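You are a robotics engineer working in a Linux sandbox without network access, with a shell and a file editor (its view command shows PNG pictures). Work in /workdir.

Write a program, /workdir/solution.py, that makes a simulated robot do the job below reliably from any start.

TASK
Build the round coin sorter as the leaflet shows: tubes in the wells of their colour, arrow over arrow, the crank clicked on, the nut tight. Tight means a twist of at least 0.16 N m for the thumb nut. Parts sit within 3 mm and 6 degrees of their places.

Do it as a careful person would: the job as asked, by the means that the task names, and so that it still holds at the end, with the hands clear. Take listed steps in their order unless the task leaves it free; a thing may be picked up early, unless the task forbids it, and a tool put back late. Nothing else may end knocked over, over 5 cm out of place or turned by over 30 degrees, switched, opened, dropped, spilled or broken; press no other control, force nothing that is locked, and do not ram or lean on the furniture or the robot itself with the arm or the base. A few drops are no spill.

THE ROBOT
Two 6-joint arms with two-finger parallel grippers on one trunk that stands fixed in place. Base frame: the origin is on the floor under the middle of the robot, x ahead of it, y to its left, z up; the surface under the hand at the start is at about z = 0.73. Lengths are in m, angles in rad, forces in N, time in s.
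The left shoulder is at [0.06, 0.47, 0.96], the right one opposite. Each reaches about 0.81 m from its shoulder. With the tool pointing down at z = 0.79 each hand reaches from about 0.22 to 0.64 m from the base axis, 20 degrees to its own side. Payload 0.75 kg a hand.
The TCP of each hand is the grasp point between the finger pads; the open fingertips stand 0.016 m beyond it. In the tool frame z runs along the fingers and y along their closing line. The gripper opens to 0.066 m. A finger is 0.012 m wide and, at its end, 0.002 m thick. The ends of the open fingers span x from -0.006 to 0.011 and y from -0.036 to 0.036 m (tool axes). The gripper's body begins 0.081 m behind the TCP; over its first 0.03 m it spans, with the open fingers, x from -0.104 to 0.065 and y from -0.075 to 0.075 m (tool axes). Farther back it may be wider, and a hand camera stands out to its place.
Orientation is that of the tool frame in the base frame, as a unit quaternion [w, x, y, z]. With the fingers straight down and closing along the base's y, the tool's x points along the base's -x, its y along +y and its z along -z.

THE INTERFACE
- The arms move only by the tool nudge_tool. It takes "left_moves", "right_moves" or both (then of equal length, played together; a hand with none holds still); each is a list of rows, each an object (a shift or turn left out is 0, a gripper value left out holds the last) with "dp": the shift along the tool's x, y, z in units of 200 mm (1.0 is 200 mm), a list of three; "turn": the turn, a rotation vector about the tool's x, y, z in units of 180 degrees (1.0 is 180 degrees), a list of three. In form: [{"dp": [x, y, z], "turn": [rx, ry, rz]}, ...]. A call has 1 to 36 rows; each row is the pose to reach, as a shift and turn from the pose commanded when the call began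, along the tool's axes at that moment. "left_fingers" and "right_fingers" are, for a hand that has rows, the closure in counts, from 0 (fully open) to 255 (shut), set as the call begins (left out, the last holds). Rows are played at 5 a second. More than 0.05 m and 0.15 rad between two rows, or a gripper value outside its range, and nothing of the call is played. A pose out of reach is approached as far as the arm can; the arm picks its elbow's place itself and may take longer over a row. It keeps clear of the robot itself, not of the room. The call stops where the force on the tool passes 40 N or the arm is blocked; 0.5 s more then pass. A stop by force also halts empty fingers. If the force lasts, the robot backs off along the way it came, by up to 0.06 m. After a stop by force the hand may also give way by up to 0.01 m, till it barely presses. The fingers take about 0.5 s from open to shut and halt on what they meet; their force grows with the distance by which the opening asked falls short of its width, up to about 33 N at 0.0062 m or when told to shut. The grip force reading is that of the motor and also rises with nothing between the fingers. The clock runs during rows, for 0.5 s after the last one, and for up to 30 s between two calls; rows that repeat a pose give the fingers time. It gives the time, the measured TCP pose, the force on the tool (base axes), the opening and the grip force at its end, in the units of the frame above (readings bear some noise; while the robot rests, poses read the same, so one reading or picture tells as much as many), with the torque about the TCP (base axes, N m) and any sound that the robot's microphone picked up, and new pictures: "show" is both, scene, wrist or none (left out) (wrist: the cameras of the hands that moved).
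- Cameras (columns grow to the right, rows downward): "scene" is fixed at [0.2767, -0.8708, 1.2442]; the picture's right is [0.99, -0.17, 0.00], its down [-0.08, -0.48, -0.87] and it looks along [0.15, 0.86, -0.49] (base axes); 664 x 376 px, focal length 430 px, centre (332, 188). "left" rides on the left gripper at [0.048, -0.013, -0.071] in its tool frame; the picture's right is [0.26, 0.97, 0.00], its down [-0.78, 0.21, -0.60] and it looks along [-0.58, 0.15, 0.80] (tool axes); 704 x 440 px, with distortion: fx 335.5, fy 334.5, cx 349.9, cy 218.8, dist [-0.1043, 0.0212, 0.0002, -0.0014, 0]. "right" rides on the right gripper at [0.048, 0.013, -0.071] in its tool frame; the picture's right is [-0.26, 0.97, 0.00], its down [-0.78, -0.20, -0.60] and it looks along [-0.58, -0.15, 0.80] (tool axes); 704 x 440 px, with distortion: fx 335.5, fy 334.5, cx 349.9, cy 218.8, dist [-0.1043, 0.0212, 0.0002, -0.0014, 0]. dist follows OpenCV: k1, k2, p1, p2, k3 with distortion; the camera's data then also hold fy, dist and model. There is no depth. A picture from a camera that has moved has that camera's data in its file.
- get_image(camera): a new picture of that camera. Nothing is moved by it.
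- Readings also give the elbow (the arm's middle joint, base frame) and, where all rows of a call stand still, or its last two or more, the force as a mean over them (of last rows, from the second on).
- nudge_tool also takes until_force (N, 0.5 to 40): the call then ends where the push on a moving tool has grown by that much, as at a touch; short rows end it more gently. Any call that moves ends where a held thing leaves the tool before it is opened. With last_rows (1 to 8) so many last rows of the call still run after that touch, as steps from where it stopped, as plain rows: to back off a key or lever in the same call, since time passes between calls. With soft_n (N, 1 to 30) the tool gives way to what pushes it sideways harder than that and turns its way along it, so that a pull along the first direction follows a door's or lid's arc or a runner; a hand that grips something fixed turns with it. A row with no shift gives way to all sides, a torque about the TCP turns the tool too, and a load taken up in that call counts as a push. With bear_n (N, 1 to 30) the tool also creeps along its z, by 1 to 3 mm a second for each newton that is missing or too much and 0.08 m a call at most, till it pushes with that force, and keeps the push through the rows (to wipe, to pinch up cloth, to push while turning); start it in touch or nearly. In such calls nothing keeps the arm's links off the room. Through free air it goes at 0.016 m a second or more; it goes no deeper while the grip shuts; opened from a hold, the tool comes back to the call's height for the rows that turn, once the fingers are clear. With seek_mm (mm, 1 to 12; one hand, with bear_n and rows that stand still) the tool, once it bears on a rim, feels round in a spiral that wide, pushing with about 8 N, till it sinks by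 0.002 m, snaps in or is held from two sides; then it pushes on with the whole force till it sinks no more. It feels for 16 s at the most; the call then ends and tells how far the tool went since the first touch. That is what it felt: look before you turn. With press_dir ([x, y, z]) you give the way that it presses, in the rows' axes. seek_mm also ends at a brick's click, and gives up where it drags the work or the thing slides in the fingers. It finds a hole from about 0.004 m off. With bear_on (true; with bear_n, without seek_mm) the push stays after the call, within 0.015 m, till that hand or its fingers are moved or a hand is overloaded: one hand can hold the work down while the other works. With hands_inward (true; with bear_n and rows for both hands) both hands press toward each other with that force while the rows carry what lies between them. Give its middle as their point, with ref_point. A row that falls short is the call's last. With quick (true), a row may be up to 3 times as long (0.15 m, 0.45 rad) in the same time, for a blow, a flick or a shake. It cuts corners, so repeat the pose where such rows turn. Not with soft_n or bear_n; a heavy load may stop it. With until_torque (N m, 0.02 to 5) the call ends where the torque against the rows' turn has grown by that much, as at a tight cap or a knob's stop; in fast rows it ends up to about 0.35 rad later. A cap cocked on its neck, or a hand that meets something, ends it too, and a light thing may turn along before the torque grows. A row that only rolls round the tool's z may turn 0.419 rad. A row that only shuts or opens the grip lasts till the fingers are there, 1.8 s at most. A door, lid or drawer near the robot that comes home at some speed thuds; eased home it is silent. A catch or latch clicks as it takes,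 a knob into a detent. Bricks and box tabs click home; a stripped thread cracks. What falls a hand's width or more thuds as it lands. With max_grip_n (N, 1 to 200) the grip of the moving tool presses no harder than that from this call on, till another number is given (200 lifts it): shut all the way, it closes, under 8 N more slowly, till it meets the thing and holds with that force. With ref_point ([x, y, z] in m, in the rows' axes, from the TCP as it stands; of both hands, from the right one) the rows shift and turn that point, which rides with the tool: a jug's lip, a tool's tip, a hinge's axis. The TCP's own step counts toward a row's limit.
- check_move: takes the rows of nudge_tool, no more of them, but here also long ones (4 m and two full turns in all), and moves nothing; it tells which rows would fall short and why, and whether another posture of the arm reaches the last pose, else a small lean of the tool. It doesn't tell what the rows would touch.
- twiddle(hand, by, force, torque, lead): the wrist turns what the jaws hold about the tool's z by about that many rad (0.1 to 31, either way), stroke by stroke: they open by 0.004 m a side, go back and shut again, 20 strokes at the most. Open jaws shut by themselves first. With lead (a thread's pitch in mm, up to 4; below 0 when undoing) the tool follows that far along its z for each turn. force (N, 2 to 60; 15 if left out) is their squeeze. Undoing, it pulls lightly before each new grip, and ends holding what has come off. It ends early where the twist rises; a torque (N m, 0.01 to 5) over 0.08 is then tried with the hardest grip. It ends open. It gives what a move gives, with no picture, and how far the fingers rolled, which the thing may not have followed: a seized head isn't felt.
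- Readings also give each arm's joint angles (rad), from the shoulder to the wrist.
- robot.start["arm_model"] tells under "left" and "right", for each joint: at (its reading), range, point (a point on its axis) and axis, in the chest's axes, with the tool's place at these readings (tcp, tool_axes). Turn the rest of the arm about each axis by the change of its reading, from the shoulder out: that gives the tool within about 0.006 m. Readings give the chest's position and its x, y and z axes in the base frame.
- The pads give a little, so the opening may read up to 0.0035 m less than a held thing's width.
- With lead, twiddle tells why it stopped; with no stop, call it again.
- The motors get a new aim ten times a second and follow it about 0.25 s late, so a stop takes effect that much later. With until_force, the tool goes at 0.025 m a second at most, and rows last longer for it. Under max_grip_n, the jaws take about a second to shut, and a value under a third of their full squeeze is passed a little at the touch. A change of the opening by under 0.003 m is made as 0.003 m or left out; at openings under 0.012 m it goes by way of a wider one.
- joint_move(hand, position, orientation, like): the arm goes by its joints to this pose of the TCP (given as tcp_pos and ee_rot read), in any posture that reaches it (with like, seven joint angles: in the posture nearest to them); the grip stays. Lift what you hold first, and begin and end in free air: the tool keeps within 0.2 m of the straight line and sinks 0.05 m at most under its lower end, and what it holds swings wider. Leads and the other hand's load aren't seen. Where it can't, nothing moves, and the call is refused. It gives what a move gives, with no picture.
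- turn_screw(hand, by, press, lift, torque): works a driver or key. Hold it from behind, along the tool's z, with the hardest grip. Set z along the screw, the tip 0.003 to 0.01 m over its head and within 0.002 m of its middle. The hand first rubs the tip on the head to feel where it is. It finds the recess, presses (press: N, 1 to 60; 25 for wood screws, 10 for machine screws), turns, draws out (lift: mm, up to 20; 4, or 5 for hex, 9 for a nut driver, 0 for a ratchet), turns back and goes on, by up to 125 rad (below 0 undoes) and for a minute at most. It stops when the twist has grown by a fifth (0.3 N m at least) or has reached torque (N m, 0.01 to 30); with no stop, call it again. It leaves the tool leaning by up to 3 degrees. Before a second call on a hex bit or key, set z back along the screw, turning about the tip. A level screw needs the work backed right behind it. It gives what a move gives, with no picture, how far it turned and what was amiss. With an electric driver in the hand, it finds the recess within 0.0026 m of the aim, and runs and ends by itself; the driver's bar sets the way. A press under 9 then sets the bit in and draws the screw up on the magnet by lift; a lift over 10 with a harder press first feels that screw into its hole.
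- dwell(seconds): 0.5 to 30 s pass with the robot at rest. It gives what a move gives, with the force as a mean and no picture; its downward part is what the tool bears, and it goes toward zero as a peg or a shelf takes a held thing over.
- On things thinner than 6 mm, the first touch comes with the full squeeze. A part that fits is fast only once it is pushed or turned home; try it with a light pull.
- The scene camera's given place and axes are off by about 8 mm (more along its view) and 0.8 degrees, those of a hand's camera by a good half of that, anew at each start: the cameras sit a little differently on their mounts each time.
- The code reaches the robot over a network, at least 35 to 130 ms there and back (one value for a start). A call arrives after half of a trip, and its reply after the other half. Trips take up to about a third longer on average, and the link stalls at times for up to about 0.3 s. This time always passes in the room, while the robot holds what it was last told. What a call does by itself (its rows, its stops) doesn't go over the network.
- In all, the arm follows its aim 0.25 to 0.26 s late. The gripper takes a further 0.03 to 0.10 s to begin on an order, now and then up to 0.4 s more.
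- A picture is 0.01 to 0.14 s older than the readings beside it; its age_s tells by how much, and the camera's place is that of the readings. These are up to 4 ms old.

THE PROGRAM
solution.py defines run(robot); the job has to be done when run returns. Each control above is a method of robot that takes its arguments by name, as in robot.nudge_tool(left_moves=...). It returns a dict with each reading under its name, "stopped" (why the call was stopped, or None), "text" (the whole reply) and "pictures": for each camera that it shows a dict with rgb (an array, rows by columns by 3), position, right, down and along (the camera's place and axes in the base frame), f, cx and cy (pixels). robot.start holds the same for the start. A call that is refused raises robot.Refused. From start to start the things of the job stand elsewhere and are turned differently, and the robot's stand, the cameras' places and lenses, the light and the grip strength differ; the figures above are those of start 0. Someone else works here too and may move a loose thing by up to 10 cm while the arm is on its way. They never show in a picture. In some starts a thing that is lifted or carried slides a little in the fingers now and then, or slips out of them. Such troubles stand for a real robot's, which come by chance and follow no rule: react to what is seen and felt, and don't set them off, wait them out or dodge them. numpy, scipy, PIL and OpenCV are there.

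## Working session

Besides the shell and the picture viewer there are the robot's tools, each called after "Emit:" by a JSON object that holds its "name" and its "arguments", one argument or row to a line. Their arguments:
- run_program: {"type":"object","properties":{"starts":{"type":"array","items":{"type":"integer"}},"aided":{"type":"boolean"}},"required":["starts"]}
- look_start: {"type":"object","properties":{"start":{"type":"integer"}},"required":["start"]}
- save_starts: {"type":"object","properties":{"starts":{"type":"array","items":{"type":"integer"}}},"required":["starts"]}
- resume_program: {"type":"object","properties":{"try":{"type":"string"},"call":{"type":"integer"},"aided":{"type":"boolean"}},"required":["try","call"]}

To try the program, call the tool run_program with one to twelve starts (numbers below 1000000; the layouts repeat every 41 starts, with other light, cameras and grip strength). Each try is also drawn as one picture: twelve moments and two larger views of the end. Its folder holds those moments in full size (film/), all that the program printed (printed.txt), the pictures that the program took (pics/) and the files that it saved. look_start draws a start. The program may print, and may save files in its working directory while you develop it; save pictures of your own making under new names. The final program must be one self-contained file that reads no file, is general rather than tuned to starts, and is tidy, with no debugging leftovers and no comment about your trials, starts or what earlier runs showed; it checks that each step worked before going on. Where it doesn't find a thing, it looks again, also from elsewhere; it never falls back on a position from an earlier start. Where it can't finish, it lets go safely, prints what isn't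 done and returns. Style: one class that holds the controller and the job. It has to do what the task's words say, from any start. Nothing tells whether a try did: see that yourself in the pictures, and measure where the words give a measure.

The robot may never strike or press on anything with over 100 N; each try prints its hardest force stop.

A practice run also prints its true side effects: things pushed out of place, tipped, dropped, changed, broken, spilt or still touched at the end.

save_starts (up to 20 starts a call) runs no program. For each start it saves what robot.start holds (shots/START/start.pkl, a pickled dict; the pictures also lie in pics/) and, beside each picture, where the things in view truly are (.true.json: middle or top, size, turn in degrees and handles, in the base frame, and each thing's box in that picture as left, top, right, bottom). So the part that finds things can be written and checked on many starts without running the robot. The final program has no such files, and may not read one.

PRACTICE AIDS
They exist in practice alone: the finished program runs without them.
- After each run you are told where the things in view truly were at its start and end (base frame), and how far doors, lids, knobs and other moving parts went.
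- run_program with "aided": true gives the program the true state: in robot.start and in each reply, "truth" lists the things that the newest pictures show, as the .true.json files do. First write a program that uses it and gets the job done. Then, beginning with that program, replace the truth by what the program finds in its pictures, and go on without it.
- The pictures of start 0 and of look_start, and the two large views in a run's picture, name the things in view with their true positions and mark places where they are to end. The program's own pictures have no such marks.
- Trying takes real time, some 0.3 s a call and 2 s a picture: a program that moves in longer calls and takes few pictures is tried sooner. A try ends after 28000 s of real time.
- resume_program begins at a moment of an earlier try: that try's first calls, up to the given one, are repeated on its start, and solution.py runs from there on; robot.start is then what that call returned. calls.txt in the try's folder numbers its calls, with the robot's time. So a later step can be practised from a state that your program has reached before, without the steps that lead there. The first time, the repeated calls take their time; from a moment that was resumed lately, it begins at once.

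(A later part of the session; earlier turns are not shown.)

```bash
cd /workdir && ls && wc -l src/*.py && cat src/a_geom.py src/c_arm.py
```

```text
ba1.pkl
ba1.py
ba2.pkl
ba2.py
ba3.py
e1.py
ed.py
err1.py
exp1.py
exp2.py
fing.py
kin.py
lib.py
lib0.py
mk.py
mont.py
pics
runs
sh.py
shots
solution.py
src
start0
t1.py
t2.py
t3.py
t4.py
v
vis0.py
x1.py
z0.py
  246 src/a_geom.py
  232 src/b_vision.py
  127 src/c_arm.py
  622 src/d_job.py
   98 src/dev.py
 1325 total
"""Build the round coin sorter with two soft arms and their hand cameras.

Each arm first calibrates itself by looking at the sorter's base from several sides. The base is
pulled to where both arms reach it. Then every part is found by its outline and colour, picked up,
measured in the fingers, lowered into its place and inspected there.

Poses are 4 x 4 matrices, lengths are in m; only the drawings of the parts are in mm.
"""
from types import SimpleNamespace as Record

import cv2
import numpy as np
from scipy.optimize import least_squares
from scipy.spatial.transform import Rotation

MM = 1e-3
DEG = np.pi / 180
UP = np.array([0.0, 0.0, 1.0])


# ---------------------------------------------------------------- poses

def turn(vector):
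    return cv2.Rodrigues(np.asarray(vector, float))[0]


def frame(position=(0, 0, 0), rotation=np.eye(3)):
    pose = np.eye(4)
    pose[:3, :3], pose[:3, 3] = rotation, position
    return pose


def upright(position, yaw=0.0):
    return frame(position, turn(UP * yaw))


def inverse(pose):
    return frame(-pose[:3, :3].T @ pose[:3, 3], pose[:3, :3].T)


def carry(pose, points):
    return np.asarray(points) @ pose[:3, :3].T + pose[:3, 3]


def raised(pose, height):
    return frame(UP * height) @ pose


def moved(pose, step):
    """The pose shifted by step[:3] and turned about its own origin by step[3:], in outer axes."""
    return frame(pose[:3, 3] + step[:3], turn(step[3:]) @ pose[:3, :3])


def step_between(start, end):
    rotation = Rotation.from_matrix(end[:3, :3] @ start[:3, :3].T)
    return np.r_[end[:3, 3] - start[:3, 3], rotation.as_rotvec()]


def yaw_of(pose):
    return np.arctan2(pose[1, 0], pose[0, 0])


def lean_of(pose):
    return np.arccos(np.clip(pose[2, 2], -1, 1))


def wrap(angle, period=2 * np.pi):
    return (angle + period / 2) % period - period / 2


def polar(radius, degrees):
    return radius * np.cos(degrees * DEG), radius * np.sin(degrees * DEG)


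def pointing_down(yaw, tilt, lean=0.0):
    """Tool axes with the fingers tilted from straight down toward the heading `yaw`."""
    return turn(UP * yaw) @ turn([0, -tilt, 0]) @ turn([lean, 0, 0]) @ np.diag([-1.0, 1, -1])


# ---------------------------------------------------------------- drawings of the parts

def arc(x, y, z, radius, start=0, end=360):
    """Samples of an edge: each row holds a point and the edge's direction there."""
    count = int(np.clip(radius * 3, 12, 90) * (end - start) / 360) + 1
    c, s = polar(1, start + (np.arange(count) + 0.5) * (end - start) / count)
    return np.c_[x + radius * c, y + radius * s, np.full(count, z), -s, c, np.zeros(count)]


def line(start, end, spacing=3.0):
    span = np.subtract(end, start)
    length = np.linalg.norm(span)
    along = np.linspace(0.18, 0.82, max(3, int(0.64 * length / spacing)))
    return np.c_[start + along[:, None] * span, np.tile(span / length, (len(along), 1))]


def outline(corners, z, spacing=3.0):
    points = [(x, y, z) for x, y in corners]
    return np.vstack([line(a, b, spacing) for a, b in zip(points, points[1:] + points[:1])])


def cylinder(x, y, radius, low, high, holes=(), outlined=False):
    """An upright solid with round holes; `outlined` if its two sides show as edges."""
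    return Record(centre=np.array([x, y]) * MM, radius=radius * MM, low=low * MM, high=high * MM,
                  holes=np.reshape(holes, (-1, 3)) * MM, outlined=outlined)


def shape(edges, solids, colour, painted, period, slack=16 * MM, thread=0.0, **handling):
    """A part: its edges, the upright cylinders it is made of, and points that show its colour.

    `period` is the turn after which it looks the same (0 for a round part).
    """
    edges = np.vstack(edges) * [MM, MM, MM, 1, 1, 1]
    return Record(edges=edges, solids=solids, colour=np.array(colour, float),
                  painted=np.vstack(painted)[:, :3] * MM, period=period * DEG,
                  height=max(s.high for s in solids), slack=slack, thread=thread, **handling)


def seat(x, y, z):
    return frame(np.array([x, y, z]) * MM)


def axial_grips(height, yaws=range(-180, 180, 10)):
    """Ways to take a round part: the point between the pads, and the hand's heading."""
    return [(np.array([0, 0, height]) * MM, yaw * DEG) for yaw in yaws]


# name: direction of its well on the base, the coin's diameter, colour; in the leaflet's order
TUBES = {
    'purple tube': (-22.5, 23.43, (135, 70, 170)), 'green tube': (292.5, 21.4, (85, 155, 60)),
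    'orange tube': (247.5, 20.3, (235, 125, 40)), 'blue tube': (202.5, 18.0, (55, 105, 190)),
    'yellow tube': (157.5, 28.4, (235, 195, 35)), 'teal tube': (112.5, 27.3, (50, 155, 145)),
    'red tube': (67.5, 25.9, (200, 55, 45)), 'white tube': (22.5, 24.5, (215, 210, 205))}
PILLARS = {'first pillar': -45, 'second pillar': 45, 'third pillar': 225, 'fourth pillar': 135}
WELLS = [(*polar(52, angle), coin / 2) for angle, coin, _ in TUBES.values()]
CORNERS = (45, 135, 225, 315)


def draw_base():
    edges = [arc(x, y, 0, coin + 3.65) for x, y, coin in WELLS]
    edges += [arc(*polar(88, a), 0, 4.3) for a in CORNERS]
    label = np.array([(4.55, 9.07), (-4.55, 9.07), (-4.55, -9.07), (4.55, -9.07)])
    edges += [outline(label + (1.5 * x, 1.5 * y), 0, 2.2) for x, y, _ in WELLS]
    edges += [outline([(-93.35, 0), (-79.9, -8.3), (-79.9, 8.3)], 0, 1.8),
              outline([(90, 90), (-95, 90), (-95, -90), (90, -90)], 0, 6)]
    webs = [(np.array([*polar(48, a), -2]) * MM, (a + flip) * DEG)
            for a in (0, 225, 270, 315) for flip in (0, 180)]
    solids = [cylinder(0, 0, 82, -22, 0, [(x, y, coin + 3.65) for x, y, coin in WELLS])]
    solids += [cylinder(*polar(88, a), 28, -22, 0) for a in CORNERS]
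    return shape(edges, solids, (72, 74, 78),
                 [arc(0, 0, 0, 20), [(*polar(73, a), 0, 0, 0, 0) for a in CORNERS]], 360,
                 grips=webs, width=14 * MM, slack=5 * MM, seat=seat(0, 0, 0))


def draw_tube(angle, coin, colour):
    inner, outer = coin / 2 + 0.1, coin / 2 + 3.1
    return shape([arc(0, 0, 75, inner), arc(0, 0, 75, outer), arc(0, 0, 3, outer)],
                 [cylinder(0, 0, outer, 3, 75, [(0, 0, inner)], True)], colour,
                 [arc(0, 0, 75, inner + 1.5)[::3]], 0, grips=axial_grips(66), width=2 * outer * MM,
                 slack=6 * MM, seat=seat(*polar(52, angle), -16.7), entry=16.7 * MM)


def draw_pillar(angle):
    return shape([arc(0, 0, 78, 7), arc(0, 0, 14, 7), arc(0, 0, 92, 2.5)],
                 [cylinder(0, 0, 4, 0, 14), cylinder(0, 0, 7, 14, 78, (), True),
                  cylinder(0, 0, 4, 78, 90, (), True)],
                 (190, 170, 160), [[(0, 0, z) for z in range(35, 90, 8)]], 0,
                 grips=axial_grips(66), width=14 * MM, seat=seat(*polar(88, angle), -14),
                 slack=10 * MM, entry=14 * MM)


def draw_ears():
    edges = [arc(*polar(88, a), 4, 4.95) for a in CORNERS]
    edges += [arc(*polar(88, a), 4, 10.8, a - 90, a + 90) for a in CORNERS]
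    solids = [cylinder(*polar(r, a), 10.8, 0, 4, [(*polar(88, a), 4.95)])
              for a in CORNERS for r in (80, 88)]
    return edges, solids


def draw_plate():
    edges, solids = draw_ears()
    edges += [arc(x, y, 4, coin + rim) for x, y, coin in WELLS for rim in (0, 3.5)]
    edges += [arc(0, 0, 4, 74, a + 14, a + 76) for a in (45, 225, 315)]
    edges += [outline([(-88, 0), (-74.5, -9), (-74.5, 9)], 4, 2),
              arc(0, 0, 4, 7), arc(0, 0, 49, 7), arc(0, 0, 64.5, 3)]
    solids += [cylinder(0, 0, 74, 0, 4, WELLS), cylinder(-78, 0, 9, 0, 4),
               cylinder(0, 0, 7, 4, 49, (), True), cylinder(0, 0, 3, 49, 64.5, (), True)]
    return shape(edges, solids, (215, 212, 205), [arc(0, 0, 4, 24)[::6]], 360,
                 grips=axial_grips(28), width=14 * MM, seat=seat(0, 0, 64), entry=14 * MM)


def draw_ring():
    edges, solids = draw_ears()
    edges += [arc(0, 0, 24, 72), arc(0, 0, 24, 68.9), arc(0, 0, 0, 68.9)]
    solids += [cylinder(0, 0, 72, 0, 24, [(0, 0, 68.9)], True)]
    # The ring is taken by its wall just ahead of an ear, which the hand's camera then sees.
    wall = [(np.array([*polar(70.45, a + side * off), 13]) * MM, (a + side * (off + 90)) * DEG)
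            for a in CORNERS for off in (16, 22) for side in (-1, 1)]
    return shape(edges, solids, (55, 56, 60), [arc(0, 0, 23, 70.45)[::6]], 90,
                 grips=wall, width=3 * MM, seat=seat(0, 0, 68), entry=10 * MM)


def draw_wheel():
    notches = range(30, 390, 60)
    edges = [arc(*polar(54.8, a), 3, 15.26, a + 63, a + 297) for a in notches]
    edges += [arc(0, 0, 3, 65.75, a + 15, a + 45) for a in notches]
    edges += [arc(0, 0, 26, 12.4), arc(0, 0, 26, 7.4)]
    solids = [cylinder(0, 0, 65.75, 0, 3, [(*polar(54.8, a), 15.26) for a in notches]),
              cylinder(0, 0, 13.9, 3, 25, [(0, 0, 7.4)], True)]
    return shape(edges, solids, (230, 115, 55), [arc(0, 0, 3, 30)[::6]], 60,
                 grips=axial_grips(14), width=27.8 * MM, seat=seat(0, 0, 68), entry=45 * MM)


def draw_crank():
    edges = [arc(0, 0, 16, 18), arc(0, 0, 16, 7.6), arc(0, 0, 0, 18, -60, 240),
             arc(0, -60, 35.7, 10), arc(0, -60, 18, 10), arc(0, -60, 40.8, 7)]
    edges += [line((x, -14, 14.4), (x, -56, 14.4)) for x in (-7.7, 7.7)]
    solids = [cylinder(0, 0, 18, 0, 16, [(0, 0, 7.6)], True), cylinder(0, -60, 10, 18, 37, (), True)]
    arm = [cylinder(0, -y, 7.7, 8, 14.4) for y in range(22, 64, 8)]
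    return shape(edges, solids + arm, (210, 55, 50), [arc(0, -60, 40, 4)[::2]], 360,
                 grips=axial_grips(9, range(50, 131, 10)) + axial_grips(9, range(-130, -49, 10)),
                 width=36 * MM, seat=seat(0, 0, 86), entry=27 * MM)


def draw_collar():
    return shape([arc(0, 0, 10, 12), arc(0, 0, 10, 7.5), arc(0, 0, 0, 12)],
                 [cylinder(0, 0, 12, 0, 10, [(0, 0, 7.5)], True)], (220, 218, 212),
                 [arc(0, 0, 10, 9.7)[::3]], 0, grips=axial_grips(9), width=24 * MM,
                 seat=seat(0, 0, 102.5), entry=10.5 * MM)


def draw_nut():
    corners = [polar(14.1, a) for a in range(0, 360, 30)]
    # The nut is taken by two flats, with its axis on that of the wrist.
    flats = [(np.array([*polar(-1.5, a), 9]) * MM, a * DEG) for a in range(-165, 180, 30)]
    return shape([outline(corners, 14.5, 1), arc(0, 0, 14.5, 3.25), outline(corners, 3.5, 1)],
                 [cylinder(0, 0, 13.75, 3.5, 14.5, [(0, 0, 3.25)])], (205, 165, 60),
                 [arc(0, 0, 14.5, 8.5)[::3]], 30, grips=flats,
                 width=27.4 * MM, seat=seat(0, 0, 112.7), entry=15.8 * MM, thread=6 * MM)


SHAPES = {'base': draw_base(),
          **{name: draw_tube(*data) for name, data in TUBES.items()},
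          **{name: draw_pillar(angle) for name, angle in PILLARS.items()},
          'gauge plate': draw_plate(), 'hopper ring': draw_ring(), 'coin wheel': draw_wheel(),
          'crank': draw_crank(), 'collar': draw_collar(), 'thumb nut': draw_nut()}
PARTS = list(SHAPES)[1:]


# ---------------------------------------------------------------- arms

JOINTS = [0, 1, 3, 4, 5, 6]   # the readings that belong to real joints
HAND_LENGTH = 0.2             # from the wrist's centre to the TCP
ROLL_LIMIT = 2.8              # of the wrist's last joint, either way
REACH = 0.586                 # from the shoulder to the wrist's centre, the elbow still bent

STIFFNESS = np.array([75, 300, 200, 40, 40, 20])   # of the joints, in N m per rad
SINKING = np.array([0, 1, 0, 0, 0, 0])              # the joints' directions as the hand goes down

# An arm's calibration: joint offsets, the camera's shift and turn on its mount, the sag of four
# joints per metre of lever, and the shift of the whole arm. These are their plausible sizes.
CALIBRATION_SPREAD = np.r_[0.02, 0.02, 0.02, [0.06] * 3, [0.004] * 3, [0.006] * 3, [0.015] * 4,
                           0.004, 0.004, 0.006]


def make_arm(side, start):
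    model, chest = start['arm_model'][side], np.array(start['chest position'])
    axes = np.array(model['axis'])[JOINTS]
    tool = frame(chest + model['tcp'],
                 Rotation.from_matrix(np.transpose(model['tool_axes'])).as_matrix())
    points, zero = chest + np.array(model['point'])[JOINTS], np.array(model['at'])[JOINTS]
    return Record(side=side, axes=axes / np.linalg.norm(axes, axis=1)[:, None], points=points,
                  zero=zero, tool=tool, shoulder=points[1], calibration=np.zeros(19),
                  mount=inverse(tool) @ camera_pose(start['pictures'][side]),
                  joints=zero, command=None, direction=np.zeros(6), friction=np.zeros((2, 6)), gains=np.ones(3),
                  calibrated=False, held=None, grip=None)


def forward(arm, joints):
    """The tool's pose as the robot reckons it, and its Jacobian."""
    pose, axes, points = np.eye(4), [], []
    for axis, point, angle in zip(arm.axes, arm.points, joints - arm.zero):
        axes.append(pose[:3, :3] @ axis)
        points.append(carry(pose, point))
        rotation = turn(axis * angle)
        pose = pose @ frame(point - rotation @ point, rotation)
    pose = pose @ arm.tool
    return pose, np.vstack([np.cross(axes, pose[:3, 3] - points).T, np.transpose(axes)])


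def true_forward(arm, joints, calibration=None):
    """Where the tool really is at these joint readings, and its Jacobian."""
    c = arm.calibration if calibration is None else calibration
    sag = forward(arm, joints)[1][2] * np.r_[0, c[12:16], 0]
    pose, jacobian = forward(arm, joints + c[:6] + sag)
    return frame(c[16:]) @ pose, jacobian


def true_mount(arm, calibration=None):
    return moved(arm.mount, (arm.calibration if calibration is None else calibration)[6:12])


def solve_joints(arm, model, pose, joints):
    """Joint angles near the given ones at which `model` puts the tool at the pose."""
    for _ in range(25):
        now, jacobian = model(arm, joints)
        step = np.linalg.solve(jacobian.T @ jacobian + 1e-7 * np.eye(6),
                               jacobian.T @ step_between(now, pose))
        joints = joints + step / max(1, np.abs(step).max() / 0.4)
        if np.abs(step).max() < 1e-5:
            break
    return joints


def stretch(arm, pose):
    return np.linalg.norm(carry(pose, [0, 0, -HAND_LENGTH]) - arm.shoulder)


def within_reach(arm, pose, pivot=None, limit=REACH):
    """The pose, tilted about the pivot (else the TCP) as far as it takes for the arm to reach it."""
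    pivot = pose[:3, 3] if pivot is None else pivot
    axis = np.cross(pivot - arm.shoulder, UP)
    axis /= np.linalg.norm(axis)
    for _ in range(40):
        excess = stretch(arm, pose) - limit
        if excess < 1e-4:
            break
        pose = frame(pivot, turn(axis * min(excess / 0.3, 0.05))) @ frame(-pivot) @ pose
    return pose


def heading(arm, point):
    return np.arctan2(point[1] - arm.shoulder[1], point[0] - arm.shoulder[0])


def lead(arm, joints, direction):
    """By how much each joint's command must lead it to overcome weight and friction."""
    weight = forward(arm, joints)[1][2] * [0, 0.048, 0.02, 0, 0.01, 0]
    friction = np.array([2.7, 7, 2.5, 1.5, 2.5, 2.5]) * 1e-3 + np.abs(weight) * [0, 0.55, 0.2, 0, 0, 0]
    return weight + direction * friction + np.where(direction > 0, *arm.friction)


def fine_step(arm, point, wanted):
    """A small joint step, without the stiff-running shoulder, that moves the tool's `point`."""
    tool, jacobian = true_forward(arm, arm.joints)
    jacobian[:3] += np.cross(jacobian[3:].T, carry(tool, point) - tool[:3, 3]).T
    jacobian[:, 1] = 0
    weights = 1 / np.array([0.2 * MM, 0.2 * MM, 2 * MM, 0.7 * DEG, 0.7 * DEG, 0.2 * DEG])
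    return np.linalg.lstsq(jacobian * weights[:, None], wanted * weights, rcond=None)[0]


def hand_points(opening):
    """Points on the surface of the fingers, the gripper's body and the camera, in tool axes."""
    points = []
    for depth in (0, 4, 8, 12, 16, 22, 28, 36):
        far, near, thick = -1.5 - 0.36 * depth, 8.4 + 0.2 * depth, 2.5 + 0.44 * depth
        points += [(x, side * (opening / MM / 2 + y), 16 - depth) for side in (-1, 1)
                   for x, y in ((far, 0), (near, 0), (near, thick), (3, thick), (far, 2.5))]
    points += [(x, y, -81) for x in range(-104, 66, 24) for y in range(-75, 76, 25)]
    points += [(x, y, z) for x, z in ((66, -57), (48, -70)) for y in range(-36, 37, 8)]
    return np.array(points) * MM


def clearance(points, things):
    """The least distance of each set of points from things given as (shape, pose)."""
    least = np.full(points.shape[:-2], 0.1)
    for form, pose in things:
        local = carry(inverse(pose), points)
        for solid in form.solids:
            radial = np.linalg.norm(local[..., :2] - solid.centre, axis=-1) - solid.radius
            for *centre, radius in solid.holes:
                radial = np.maximum(radial, radius - np.linalg.norm(local[..., :2] - centre, axis=-1))
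            least = np.minimum(least, np.maximum(radial, local[..., 2] - solid.high).min(-1))
    return least
```

```bash
cd /workdir && cat src/d_job.py | head -480
```

```text
# ---------------------------------------------------------------- the controller and the job

BASE_TOP = 0.752              # defines the height of the program's own frame
TRAY_FLOOR = BASE_TOP - 18 * MM
PAD = np.array([1.5, 0, 10]) * MM          # the middle of a grip, in tool axes
WIDE_OPEN = 0.066
SNUG = 0.12                   # N m: more than a nut that still runs free ever reads
TIGHT = 0.24                  # N m: what the nut needs, the wrist's own friction and a margin

# The hand's swing from its natural heading, its tilt and lean (degrees), the camera's distance.
FIRST_VIEWS = ((50, 0, 0, 0.24), (0, 28, 0, 0.22), (-50, 0, 0, 0.24), (0, 0, 0, 0.21))
CLOSE_VIEWS = ((15, 8, 18, 0.19), (70, 0, 0, 0.17), (0, 32, 0, 0.16), (-70, 0, 0, 0.17),
               (-15, 8, -18, 0.19))
# Where to look for the base, and for parts (mirrored for the right arm).
BASE_AIMS = ((0.45, 0), (0.45, 0.13), (0.45, -0.13), (0.56, 0), (0.34, 0))
PART_AIMS = ((0.40, 0.26), (0.54, 0.26), (0.40, 0.42), (0.54, 0.42), (0.30, 0.34), (0.42, 0.12),
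             (0.42, 0.56), (0.62, 0.34), (0.58, 0.12), (0.56, 0.56), (0.28, 0.14), (0.28, 0.52))


class Slipped(RuntimeError):
    """The held part has left the fingers."""


class CoinSorterBuilder:
    """Controls both arms and builds the sorter. A step that can't be done raises RuntimeError."""

    def __init__(self, robot):
        self.robot = robot
        self.arms = [make_arm(side, robot.start) for side in ('right', 'left')]
        self.poses = {}          # where each thing was last seen
        self.built = ['base']    # what belongs to the sorter so far
        self.base_views = []     # what the arms are calibrated from
        self.base_stand = 0      # counts the places where the base has stood
        self.sounds = []
        self.note(robot.start)

    # ------------------------------------------------------------ moving

    def note(self, reading):
        self.reading = reading
        self.sounds.append(str(reading.get('heard')))
        for arm in self.arms:
            w, *xyz = reading[arm.side + '_ee_rot']
            pose = frame(reading[arm.side + '_tcp_pos'], Rotation.from_quat([*xyz, w]).as_matrix())
            angles = np.array(reading[arm.side + '_joint angles'])[JOINTS]
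            arm.joints = solve_joints(arm, forward, pose, angles)
            arm.opening = reading[arm.side + '_opening']

    def tool(self, arm):
        return true_forward(arm, arm.joints)[0]

    def relax(self, arm):
        """Command what just bears the arm's weight: it stops pressing, and its command is known."""
        arm.command = arm.joints + lead(arm, arm.joints, np.zeros(6))
        pose = forward(arm, arm.command)[0]
        self.note(self.robot.joint_move(
            hand=arm.side, position=pose[:3, 3].tolist(),
            orientation=np.roll(Rotation.from_matrix(pose[:3, :3]).as_quat(), 1).tolist(),
            like=self.reading[arm.side + '_joint angles']))

    def nudge(self, arm, steps, command, **options):
        """Play steps (shift and turn) that end at this joint command; tells whether all ran."""
        rows = [{'dp': (s[:3] / 0.2).tolist(), 'turn': (s[3:] / np.pi).tolist()} for s in steps]
        self.note(self.robot.nudge_tool(**{arm.side + '_moves': rows}, **options))
        arm.command = command
        stopped = self.reading['stopped']
        if stopped:
            self.relax(arm)
        if arm.held and (arm.opening < SHAPES[arm.held].width / 4 or 'left the tool' in str(stopped)):
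            name, arm.held = arm.held, None
            self.poses[name] = upright((*self.tool(arm)[:2, 3], TRAY_FLOOR))
            raise Slipped(f'the {name} slipped out of the fingers')
        return not stopped

    def play(self, arm, commands, opening=None):
        """Pass through a list of joint commands; tells whether the arm got to the last."""
        rows, last, fingers = [], arm.command, {}
        if opening is not None:
            fingers[arm.side + '_fingers'] = round(float(np.clip(1 - opening / WIDE_OPEN, 0, 1)) * 255)
        for command in commands:
            step = step_between(forward(arm, last)[0], forward(arm, command)[0])
            count = int(max(np.linalg.norm(step[:3]) / 0.045, np.linalg.norm(step[3:]) / 0.135)) + 1
            rows += list(np.linspace(last, command, count + 1)[1:])
            last = command
        for first in range(0, len(rows), 36):
            chunk, origin = rows[first:first + 36], inverse(forward(arm, arm.command)[0])
            steps = [step_between(np.eye(4), origin @ forward(arm, row)[0]) for row in chunk]
            if not self.nudge(arm, steps, chunk[-1], **fingers):
                return False
        return True

    def roll(self, arm, angle, pace, **options):
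        """Turn the wrist's last joint alone to this angle, by `pace` a row."""
        whole = angle - arm.command[5]
        angles = np.linspace(0, whole, int(abs(whole) / pace) + 2)
        steps = [np.r_[np.zeros(5), a] for a in [*angles[1:], whole]]
        return self.nudge(arm, steps, np.r_[arm.command[:5], angle], **options)

    def follow(self, arm, path, free=True, opening=None):
        """Follow a joint path with leading commands; in free air, learn what lead it takes."""
        path, commands = np.vstack([arm.joints, path]), []
        for i, joints in enumerate(path):
            ahead = path[min(i + 3, len(path) - 1)] - path[max(i - 1, 0)]
            arm.direction = np.where(np.abs(ahead) > 0.002, np.sign(ahead), arm.direction)
            commands.append(joints + lead(arm, joints, arm.direction))
        done = self.play(arm, commands + commands[-1:], opening)
        if done and free:
            miss = 0.25 * np.clip(path[-1] - arm.joints, -0.008, 0.008)
            arm.friction += [miss * (arm.direction > 0), miss * (arm.direction < 0)]
        return done

    def glide(self, arm, goals, speed, free=True, opening=None):
        """Take the tool along straight lines through the goal poses."""
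        start, joints, path = self.tool(arm), arm.joints, []
        for goal in goals:
            step = step_between(start, goal)
            count = int(max(np.linalg.norm(step[:3]) / (0.2 * speed),
                            np.linalg.norm(step[3:]) / 0.1)) + 1
            for share in np.arange(1, count + 1) / count:
                pose = moved(start, step * (share - 0.1 * np.sin(2 * np.pi * share)))
                joints = solve_joints(arm, true_forward, within_reach(arm, pose), joints)
                path.append(joints)
            start = goal
        return self.follow(arm, path, free, opening)

    def travel(self, arm, goal, opening=None):
        """Go to the goal by way of a height at which hand and load clear everything."""
        start = self.tool(arm)
        hang = 20 * MM + (SHAPES[arm.held].grips[0][0][2] if arm.held else 0)
        tops = [pose[2, 3] + form.height for form, pose in self.things(without=[arm.held])]
        height = max([TRAY_FLOOR + 0.092, *tops]) + hang + 12 * MM
        route = [raised(pose, height - pose[2, 3]) for pose in (start, goal) if pose[2, 3] < height]
        if not self.glide(arm, route + [goal], 0.16, opening=opening):
            raise RuntimeError(f'the {arm.side} arm was stopped on its way')

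    def settle(self, arm, goal, point, tolerance):
        """Correct the command until the tool's `point` is over where the goal has it."""
        for _ in range(8):
            tool = self.tool(arm)
            miss, twist = carry(goal, point) - carry(tool, point), step_between(tool, goal)[3:]
            if np.linalg.norm(miss[:2]) > 5 * MM or np.linalg.norm(twist[:2]) > 1.3 * DEG:
                self.glide(arm, [goal], 0.04)
            elif np.linalg.norm(miss[:2]) > tolerance or abs(twist[2]) > 0.6 * DEG:
                self.play(arm, [arm.command + 0.75 * fine_step(arm, point, np.r_[miss, twist])] * 2)
            else:
                break

    def lower(self, arm, goal, point, stride, sway=0.0):
        """Go straight down by strides until the tool's `point` is as low as the goal has it.

        Where it is held up, it feels about by up to `sway`. Returns the height that lacks.
        """
        def lacking():
            return (carry(self.tool(arm), point) - carry(goal, point))[2]

        def command(depth):
            return solve_joints(arm, true_forward, within_reach(arm, raised(top, -depth), limit=0.594),
                                arm.command)

        taut = arm.command.copy()
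        taut[1] = (arm.joints + lead(arm, arm.joints, SINKING))[1]
        top, whole, depth = true_forward(arm, taut)[0], lacking(), 0.0
        while lacking() > 1.2 * MM:
            step = min(lacking(), stride)
            depths = np.linspace(depth, depth + step, int(step / (4 * MM)) + 2)
            if not self.play(arm, [command(d) for d in [*depths[1:], depths[-1]]]):
                break
            depth, before = depths[-1], lacking()
            if depth - (whole - before) > 6 * MM:
                if before < 3 * MM or not sway:
                    break
                depth = whole - before + 4 * MM
                middle = command(depth)
                spiral = [polar(sway * min(i / 12, 1), 45 * i) for i in [*range(1, 21), 0, 0]]
                self.play(arm, [middle + fine_step(arm, point, [x, y, 0, 0, 0, 0]) for x, y in spiral])
                if before - lacking() < 2 * MM:
                    break
        return lacking()

    def set_fingers(self, arm, opening):
        self.play(arm, [arm.command] * 3, opening)

    def park(self, arm):
        spot = arm.shoulder * [1, 0.85, 0] + [0.27, 0, 1.0]
        if np.linalg.norm(self.tool(arm)[:3, 3] - spot) > 0.04:
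            self.travel(arm, frame(spot, pointing_down(heading(arm, spot), 0)), WIDE_OPEN)

    def take_turn(self, arm):
        """Get the other arm out of this one's way."""
        self.park(self.arms[arm is self.arms[0]])

    def nearer_arm(self, point):
        return min(self.arms, key=lambda arm: np.linalg.norm(point - arm.shoulder))

    # ------------------------------------------------------------ looking

    def things(self, names=None, without=()):
        return [(SHAPES[name], self.poses[name]) for name in (self.poses if names is None else names)
                if name not in without]

    def look(self, arm):
        picture = self.robot.get_image(camera=arm.side)['pictures'][arm.side]
        joints = solve_joints(arm, forward, camera_pose(picture) @ inverse(arm.mount), arm.joints)
        view = make_view(picture, true_forward(arm, joints)[0], true_mount(arm), arm.opening,
                         arm.gains, 4 if arm.calibrated else 14)
        view.arm, view.joints = arm, joints
        return view

    def look_at(self, arm, target, distance, swing=0, tilt=0, lean=0):
        """Go where the camera has the target between the open fingers, and take a picture."""
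        axes = pointing_down(heading(arm, target) + swing * DEG, tilt * DEG, lean * DEG)
        eye = arm.mount[:3, 3]
        sight = np.array([10, 0, 16]) * MM - eye
        pose = frame(target - axes @ (eye + distance * sight / np.linalg.norm(sight)), axes)
        self.travel(arm, within_reach(arm, pose, np.asarray(target)), WIDE_OPEN)
        return self.look(arm)

    def spot(self, view, name, centre, radius, any_yaw=False):
        """The pose of the named loose part if it shows within `radius` of the centre."""
        form = SHAPES[name]
        others = self.things(without=[name, *self.built[1:]] if name in PARTS[-6:] else [name])
        yaws = np.arange(-30, 31, 5) * DEG + (yaw_of(self.poses[name]) if name in self.poses else 0)
        if any_yaw:
            yaws = np.arange(-0.5, 0.5, 7.5 * DEG / max(form.period, 1)) * form.period
        spread = np.r_[5 * MM, 5 * MM, 1.5 * MM, 0.003, 0.003, 0.2]
        for found in sightings(view, form, centre, radius, yaws, spread,
                               count=6 if name in PILLARS else 3):
            position = found.pose[:3, 3]
            rivals = [Record(painted=form.painted, colour=SHAPES[tube].colour)
                      for tube in TUBES if name in TUBES and tube != name]
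            if (found.share > 0.62 and found.seen > 35 + 65 * (found.whole < 0.45) and found.colour > 0.35
                    and -7 * MM < position[2] - centre[2] < 4 * MM
                    and all(colour_match(view, r, found.pose[None]) < found.colour for r in rivals)
                    and all(np.linalg.norm(position - p[:3, 3]) > 15 * MM for _, p in others)):
                return upright(position, yaw_of(found.pose) if form.period else 0)
        return None

    def survey(self, arm, names):
        """Look over the arm's side of the table until the named parts are found."""
        for x, y in PART_AIMS:
            if all(name in self.poses for name in names):
                return
            self.take_turn(arm)
            aim = np.array([x, y * np.sign(arm.shoulder[1]), TRAY_FLOOR])
            view = self.look_at(arm, aim, 0.33)
            for name in names:
                if name not in self.poses:
                    pose = self.spot(view, name, aim, 0.21)
                    if pose is not None:
                        self.poses[name] = pose

    def search(self, name):
        """Look for a part that is not where it was: first near there, then all over the table."""
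        last = self.poses.pop(name)[:2, 3]
        aims = [(x, y * side) for x, y in PART_AIMS for side in (-1, 1)]
        for aim in [last, *sorted(aims, key=lambda aim: np.linalg.norm(aim - last))]:
            aim = np.r_[aim, TRAY_FLOOR]
            arm = self.nearer_arm(aim)
            self.take_turn(arm)
            pose = self.spot(self.look_at(arm, aim, 0.3), name, aim, 0.13, any_yaw=True)
            if pose is not None:
                self.poses[name] = pose
                return
        raise RuntimeError(f'the {name} was not found')

    # ------------------------------------------------------------ calibration

    def sight_base(self, view, centre, radius, yaws):
        """Find the bare base in a view whose camera pose is only roughly known, and keep it."""
        spread = np.r_[[0.02] * 3, 0.08, 0.08, 0.2]
        for height in (0, 0.02, -0.02):
            for found in sightings(view, SHAPES['base'], centre + UP * height, radius, yaws, spread):
                if found.share > 0.4:
                    found = fit(view, [(SHAPES['base'], found.pose)], spread)
                if found.share > 0.7 and found.seen > 250:
                    self.base_views.append(Record(arm=view.arm, joints=view.joints, stand=self.base_stand,
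                                                  base=inverse(view.camera) @ found.pose))
                    return found.pose
        return None

    def solve_calibration(self):
        """Find the arms' errors that make all views of the base agree; returns the worst misfit."""
        stands = sorted({view.stand for view in self.base_views})

        def seen_base(view, calibration):
            return (true_forward(view.arm, view.joints, calibration)[0]
                    @ true_mount(view.arm, calibration) @ view.base)

        def misfits(x):
            rows = []
            for view in self.base_views:
                bx, by, yaw = x[38:].reshape(-1, 3)[stands.index(view.stand)]
                seen = seen_base(view, x[:19] if view.arm is self.arms[0] else x[19:38])
                rows.append(step_between(upright((bx, by, BASE_TOP), yaw), seen))
            return np.array(rows) / np.r_[[0.2 * MM] * 3, [0.06 * DEG] * 3]

        guess = [arm.calibration for arm in self.arms]
        for stand in stands:
            view = next(view for view in self.base_views if view.stand == stand)
            pose = seen_base(view, view.arm.calibration)
            guess.append([*pose[:2, 3], yaw_of(pose)])
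        x = least_squares(lambda x: np.r_[misfits(x).ravel(), x[:38] / np.tile(CALIBRATION_SPREAD, 2)],
                          np.concatenate(guess), method='lm', x_scale=0.01).x
        self.arms[0].calibration, self.arms[1].calibration = x[:19], x[19:38]
        self.poses['base'] = upright((*x[-3:-1], BASE_TOP), x[-1])
        return np.abs(misfits(x)).max()

    def find_base(self, arm):
        known = [self.poses['base'][:2, 3]] if 'base' in self.poses else []
        for yaws in (np.arange(-30, 31, 5), np.arange(-180, 180, 5)):
            for aim in [*known, *BASE_AIMS]:
                aim = np.r_[aim, BASE_TOP]
                view = self.look_at(arm, aim, 0.3, tilt=5)
                pose = self.sight_base(view, aim, 0.15, yaws * DEG)
                if pose is not None:
                    grey = np.median(sample(view.image, pixels(view, carry(
                        inverse(view.camera) @ pose, SHAPES['base'].painted))), axis=0)
                    gains = arm.gains * SHAPES['base'].colour / grey
                    arm.gains = gains / gains.mean()
                    return
        raise RuntimeError('the base was not found')

    def calibrate(self, arm, views):
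        """Look at the base from several sides and calibrate the arm from that."""
        self.take_turn(arm)
        self.find_base(arm)
        for swing, tilt, lean, distance in views:
            if self.solve_calibration() > 6:
                self.base_stand += 1
                self.base_views[-1].stand = self.base_stand
                self.solve_calibration()
            base = self.poses['base']
            view = self.look_at(arm, base[:3, 3], distance, swing, tilt, lean)
            yaws = yaw_of(base) + np.arange(-8, 9, 2) * DEG
            if self.sight_base(view, base[:3, 3], 0.035, yaws) is None:
                self.base_stand += 1
                self.find_base(arm)
        self.solve_calibration()
        arm.calibrated = True

    # ------------------------------------------------------------ gripping

    def plan_grip(self, arm, name, goal):
        """The tool's pose in the part's axes that best suits both where it is and its goal."""
        form = SHAPES[name]
        options = [(frame(point, pointing_down(yaw, tilt * DEG)) @ frame(-PAD), yaw, tilt)
                   for point, yaw in form.grips for tilt in range(0, 41, 4)]
        grips = np.array([option[0] for option in options])
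        cost = np.array([float(option[2]) for option in options])
        for pose, play in ((self.poses[name], 12 * MM), (goal, 4 * MM)):
            tools = pose @ grips
            swing = [wrap(yaw_of(pose) + yaw - heading(arm, pose[:3, 3])) for _, yaw, _ in options]
            cost += 5 * np.square(swing) + 1000 * (np.abs(swing) > 130 * DEG)
            excess = np.array([stretch(arm, raised(tool, 20 * MM)) for tool in tools]) - REACH
            cost += 10 * np.maximum(excess / MM + 4, 0)
            points = (hand_points(form.width + play) @ tools[:, :3, :3].transpose(0, 2, 1)
                      + tools[:, None, :3, 3])
            near = [(f, at) for f, at in self.things(without=[name])
                    if np.linalg.norm(at[:2, 3] - pose[:2, 3]) < 0.2]
            gap = clearance(points, near) / MM
            cost += 2 * np.maximum(4 - gap, 0) + 12 * np.maximum(1 - gap, 0)
        return grips[cost.argmin()]

    def grasp(self, arm, name, tool):
        """Come down on the part with the tool at this pose and shut the fingers on it."""
        form = SHAPES[name]
        above = max(self.poses[name][2, 3] + form.solids[0].high - carry(tool, PAD)[2], 0) + 16 * MM
        self.glide(arm, [raised(tool, above)], 0.08, opening=min(form.width + 12 * MM, WIDE_OPEN))
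        self.settle(arm, raised(tool, above), PAD, 1.5 * MM)
        if self.lower(arm, tool, PAD, 15 * MM) > 4 * MM:
            return False
        self.settle(arm, tool, PAD, 1 * MM)
        self.set_fingers(arm, 0)
        return -5 * MM < arm.opening - form.width < 3 * MM

    def release(self, arm, name):
        """Open the fingers a little and draw them up off the part."""
        arm.held = None
        self.set_fingers(arm, SHAPES[name].width + SHAPES[name].slack)
        self.glide(arm, [raised(self.tool(arm), 35 * MM)], 0.05)

    # ------------------------------------------------------------ the base

    def working_spot(self):
        """Where on the free table between the parts the base is best for both arms."""
        base = self.poses['base'][:3, 3]
        discs = np.array([[*carry(pose, [*solid.centre, 0])[:2], solid.radius]
                          for form, pose in self.things(without=['base']) for solid in form.solids])
        x = min(base[0], (discs[:, 0] - discs[:, 2]).min() + 0.095)
        on_left = discs[:, 1] > base[1]
        most = max(base[1], (discs[:, 1] - discs[:, 2])[on_left].min(initial=1) - 0.13)
        least = min(base[1], (discs[:, 1] + discs[:, 2])[~on_left].max(initial=-1) + 0.125)
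        right = self.arms[0].shoulder
        plumb = right[1] + np.sqrt(0.556 ** 2 - (x - right[0]) ** 2)
        y = min(plumb, most) if plumb > least else np.clip(0.01 - plumb, least, most)
        return upright((x, y, BASE_TOP))

    def pull_base(self):
        """Pinch the web between two wells and slide the base to where both arms reach it."""
        goal = self.working_spot()
        for _ in range(3):
            base = self.poses['base']
            if np.linalg.norm(goal[:2, 3] - base[:2, 3]) < 12 * MM:
                return
            arm = self.nearer_arm(base[:3, 3])
            self.take_turn(arm)
            self.check_sorter(self.look_at(arm, base[:3, 3], 0.2), base[:3, 3])
            base = self.poses['base']
            grip = self.plan_grip(arm, 'base', goal)
            self.travel(arm, raised(base @ grip, 0.04))
            if self.grasp(arm, 'base', base @ grip):
                start, lag = self.tool(arm), np.zeros(6)
                for share in (0.25, 0.5, 0.75, 1, 1):
                    target = moved(start, share * step_between(start, goal @ grip))
                    self.glide(arm, [moved(target, lag)], 0.04, free=False)
                    lag[:2] = np.clip(lag + step_between(self.tool(arm), target), -0.025, 0.025)[:2]
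                self.relax(arm)
                base = self.tool(arm) @ inverse(grip)
                self.poses['base'] = upright((*base[:2, 3], BASE_TOP), yaw_of(base))
            self.release(arm, 'base')
            self.base_stand += 1
            self.find_base(arm)
            self.solve_calibration()

    # ------------------------------------------------------------ assembling

    def seat_of(self, name):
        anchor = 'gauge plate' if 'gauge plate' in self.built else 'base'
        return self.poses[anchor] @ inverse(SHAPES[anchor].seat) @ SHAPES[name].seat

    def check_sorter(self, view, pivot, others=()):
        """Bring the sorter's pose up to date from a view, most exactly at the pivot."""
        spread = np.r_[2 * MM, 2 * MM, 0.7 * MM, 0.002, 0.002, 0.02]
        covered = TUBES if len(self.built) > len(TUBES) + len(PILLARS) else ()
        found = fit(view, self.things(self.built, covered), spread, [*others, *self.things(covered)],
                    pivot=pivot)
        if found.seen > 60 and found.share > 0.6:
            shift = upright(pivot + found.step[:3], found.step[5]) @ frame(-pivot)
            for name in self.built:
                self.poses[name] = shift @ self.poses[name]
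        return found

    def check_grip(self, view):
        """Measure how the held part sits in the fingers."""
        arm, form = view.arm, SHAPES[view.arm.held]
        local = Record(**{**vars(view), 'camera': inverse(view.tool) @ view.camera})
        spread = np.r_[3 * MM, 1 * MM, 3 * MM, 2 * DEG, 5 * DEG, 3 * DEG]

        def fit_from(grip):
            return fit(local, [(form, grip)], spread, reaches=(10, 7, 5, 3, 2, 2), pivot=PAD)

        found = fit_from(arm.grip)
        if found.share < 0.8:
            slides = np.array([frame(PAD + np.array([x, 0, z]) * MM, turn([0, pitch * DEG, 0]))
                               for pitch in range(-24, 25, 3) for x in range(-8, 9) for z in range(-14, 15)])
            guesses = best_poses(local, form, slides @ frame(-PAD) @ arm.grip, 0.8 * MM, 4)
            best = max(map(fit_from, guesses), key=lambda f: f.share, default=found)
            found = best if best.share > found.share + 0.1 else found
        if found.share > 0.55:
            arm.grip = found.pose
        return found

    def pick(self, arm, name):
        """Look at the part from close by, take it and lift it."""
        form, pose = SHAPES[name], self.poses[name]
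        tool = pose @ self.plan_grip(arm, name, self.seat_of(name))
        self.travel(arm, tool @ frame(UP * -(0.035 + form.height - form.grips[0][0][2])), WIDE_OPEN)
        pose = self.spot(self.look(arm), name, pose[:3, 3], 12 * MM)
        if pose is None:
            self.search(name)
            return False
        self.poses[name] = pose
        if not self.grasp(arm, name, pose @ self.plan_grip(arm, name, self.seat_of(name))):
            self.release(arm, name)
            return False
        arm.held, arm.grip = name, inverse(self.tool(arm)) @ pose
        self.glide(arm, [raised(self.tool(arm), 20 * MM)], 0.03, free=False)
        return True
```

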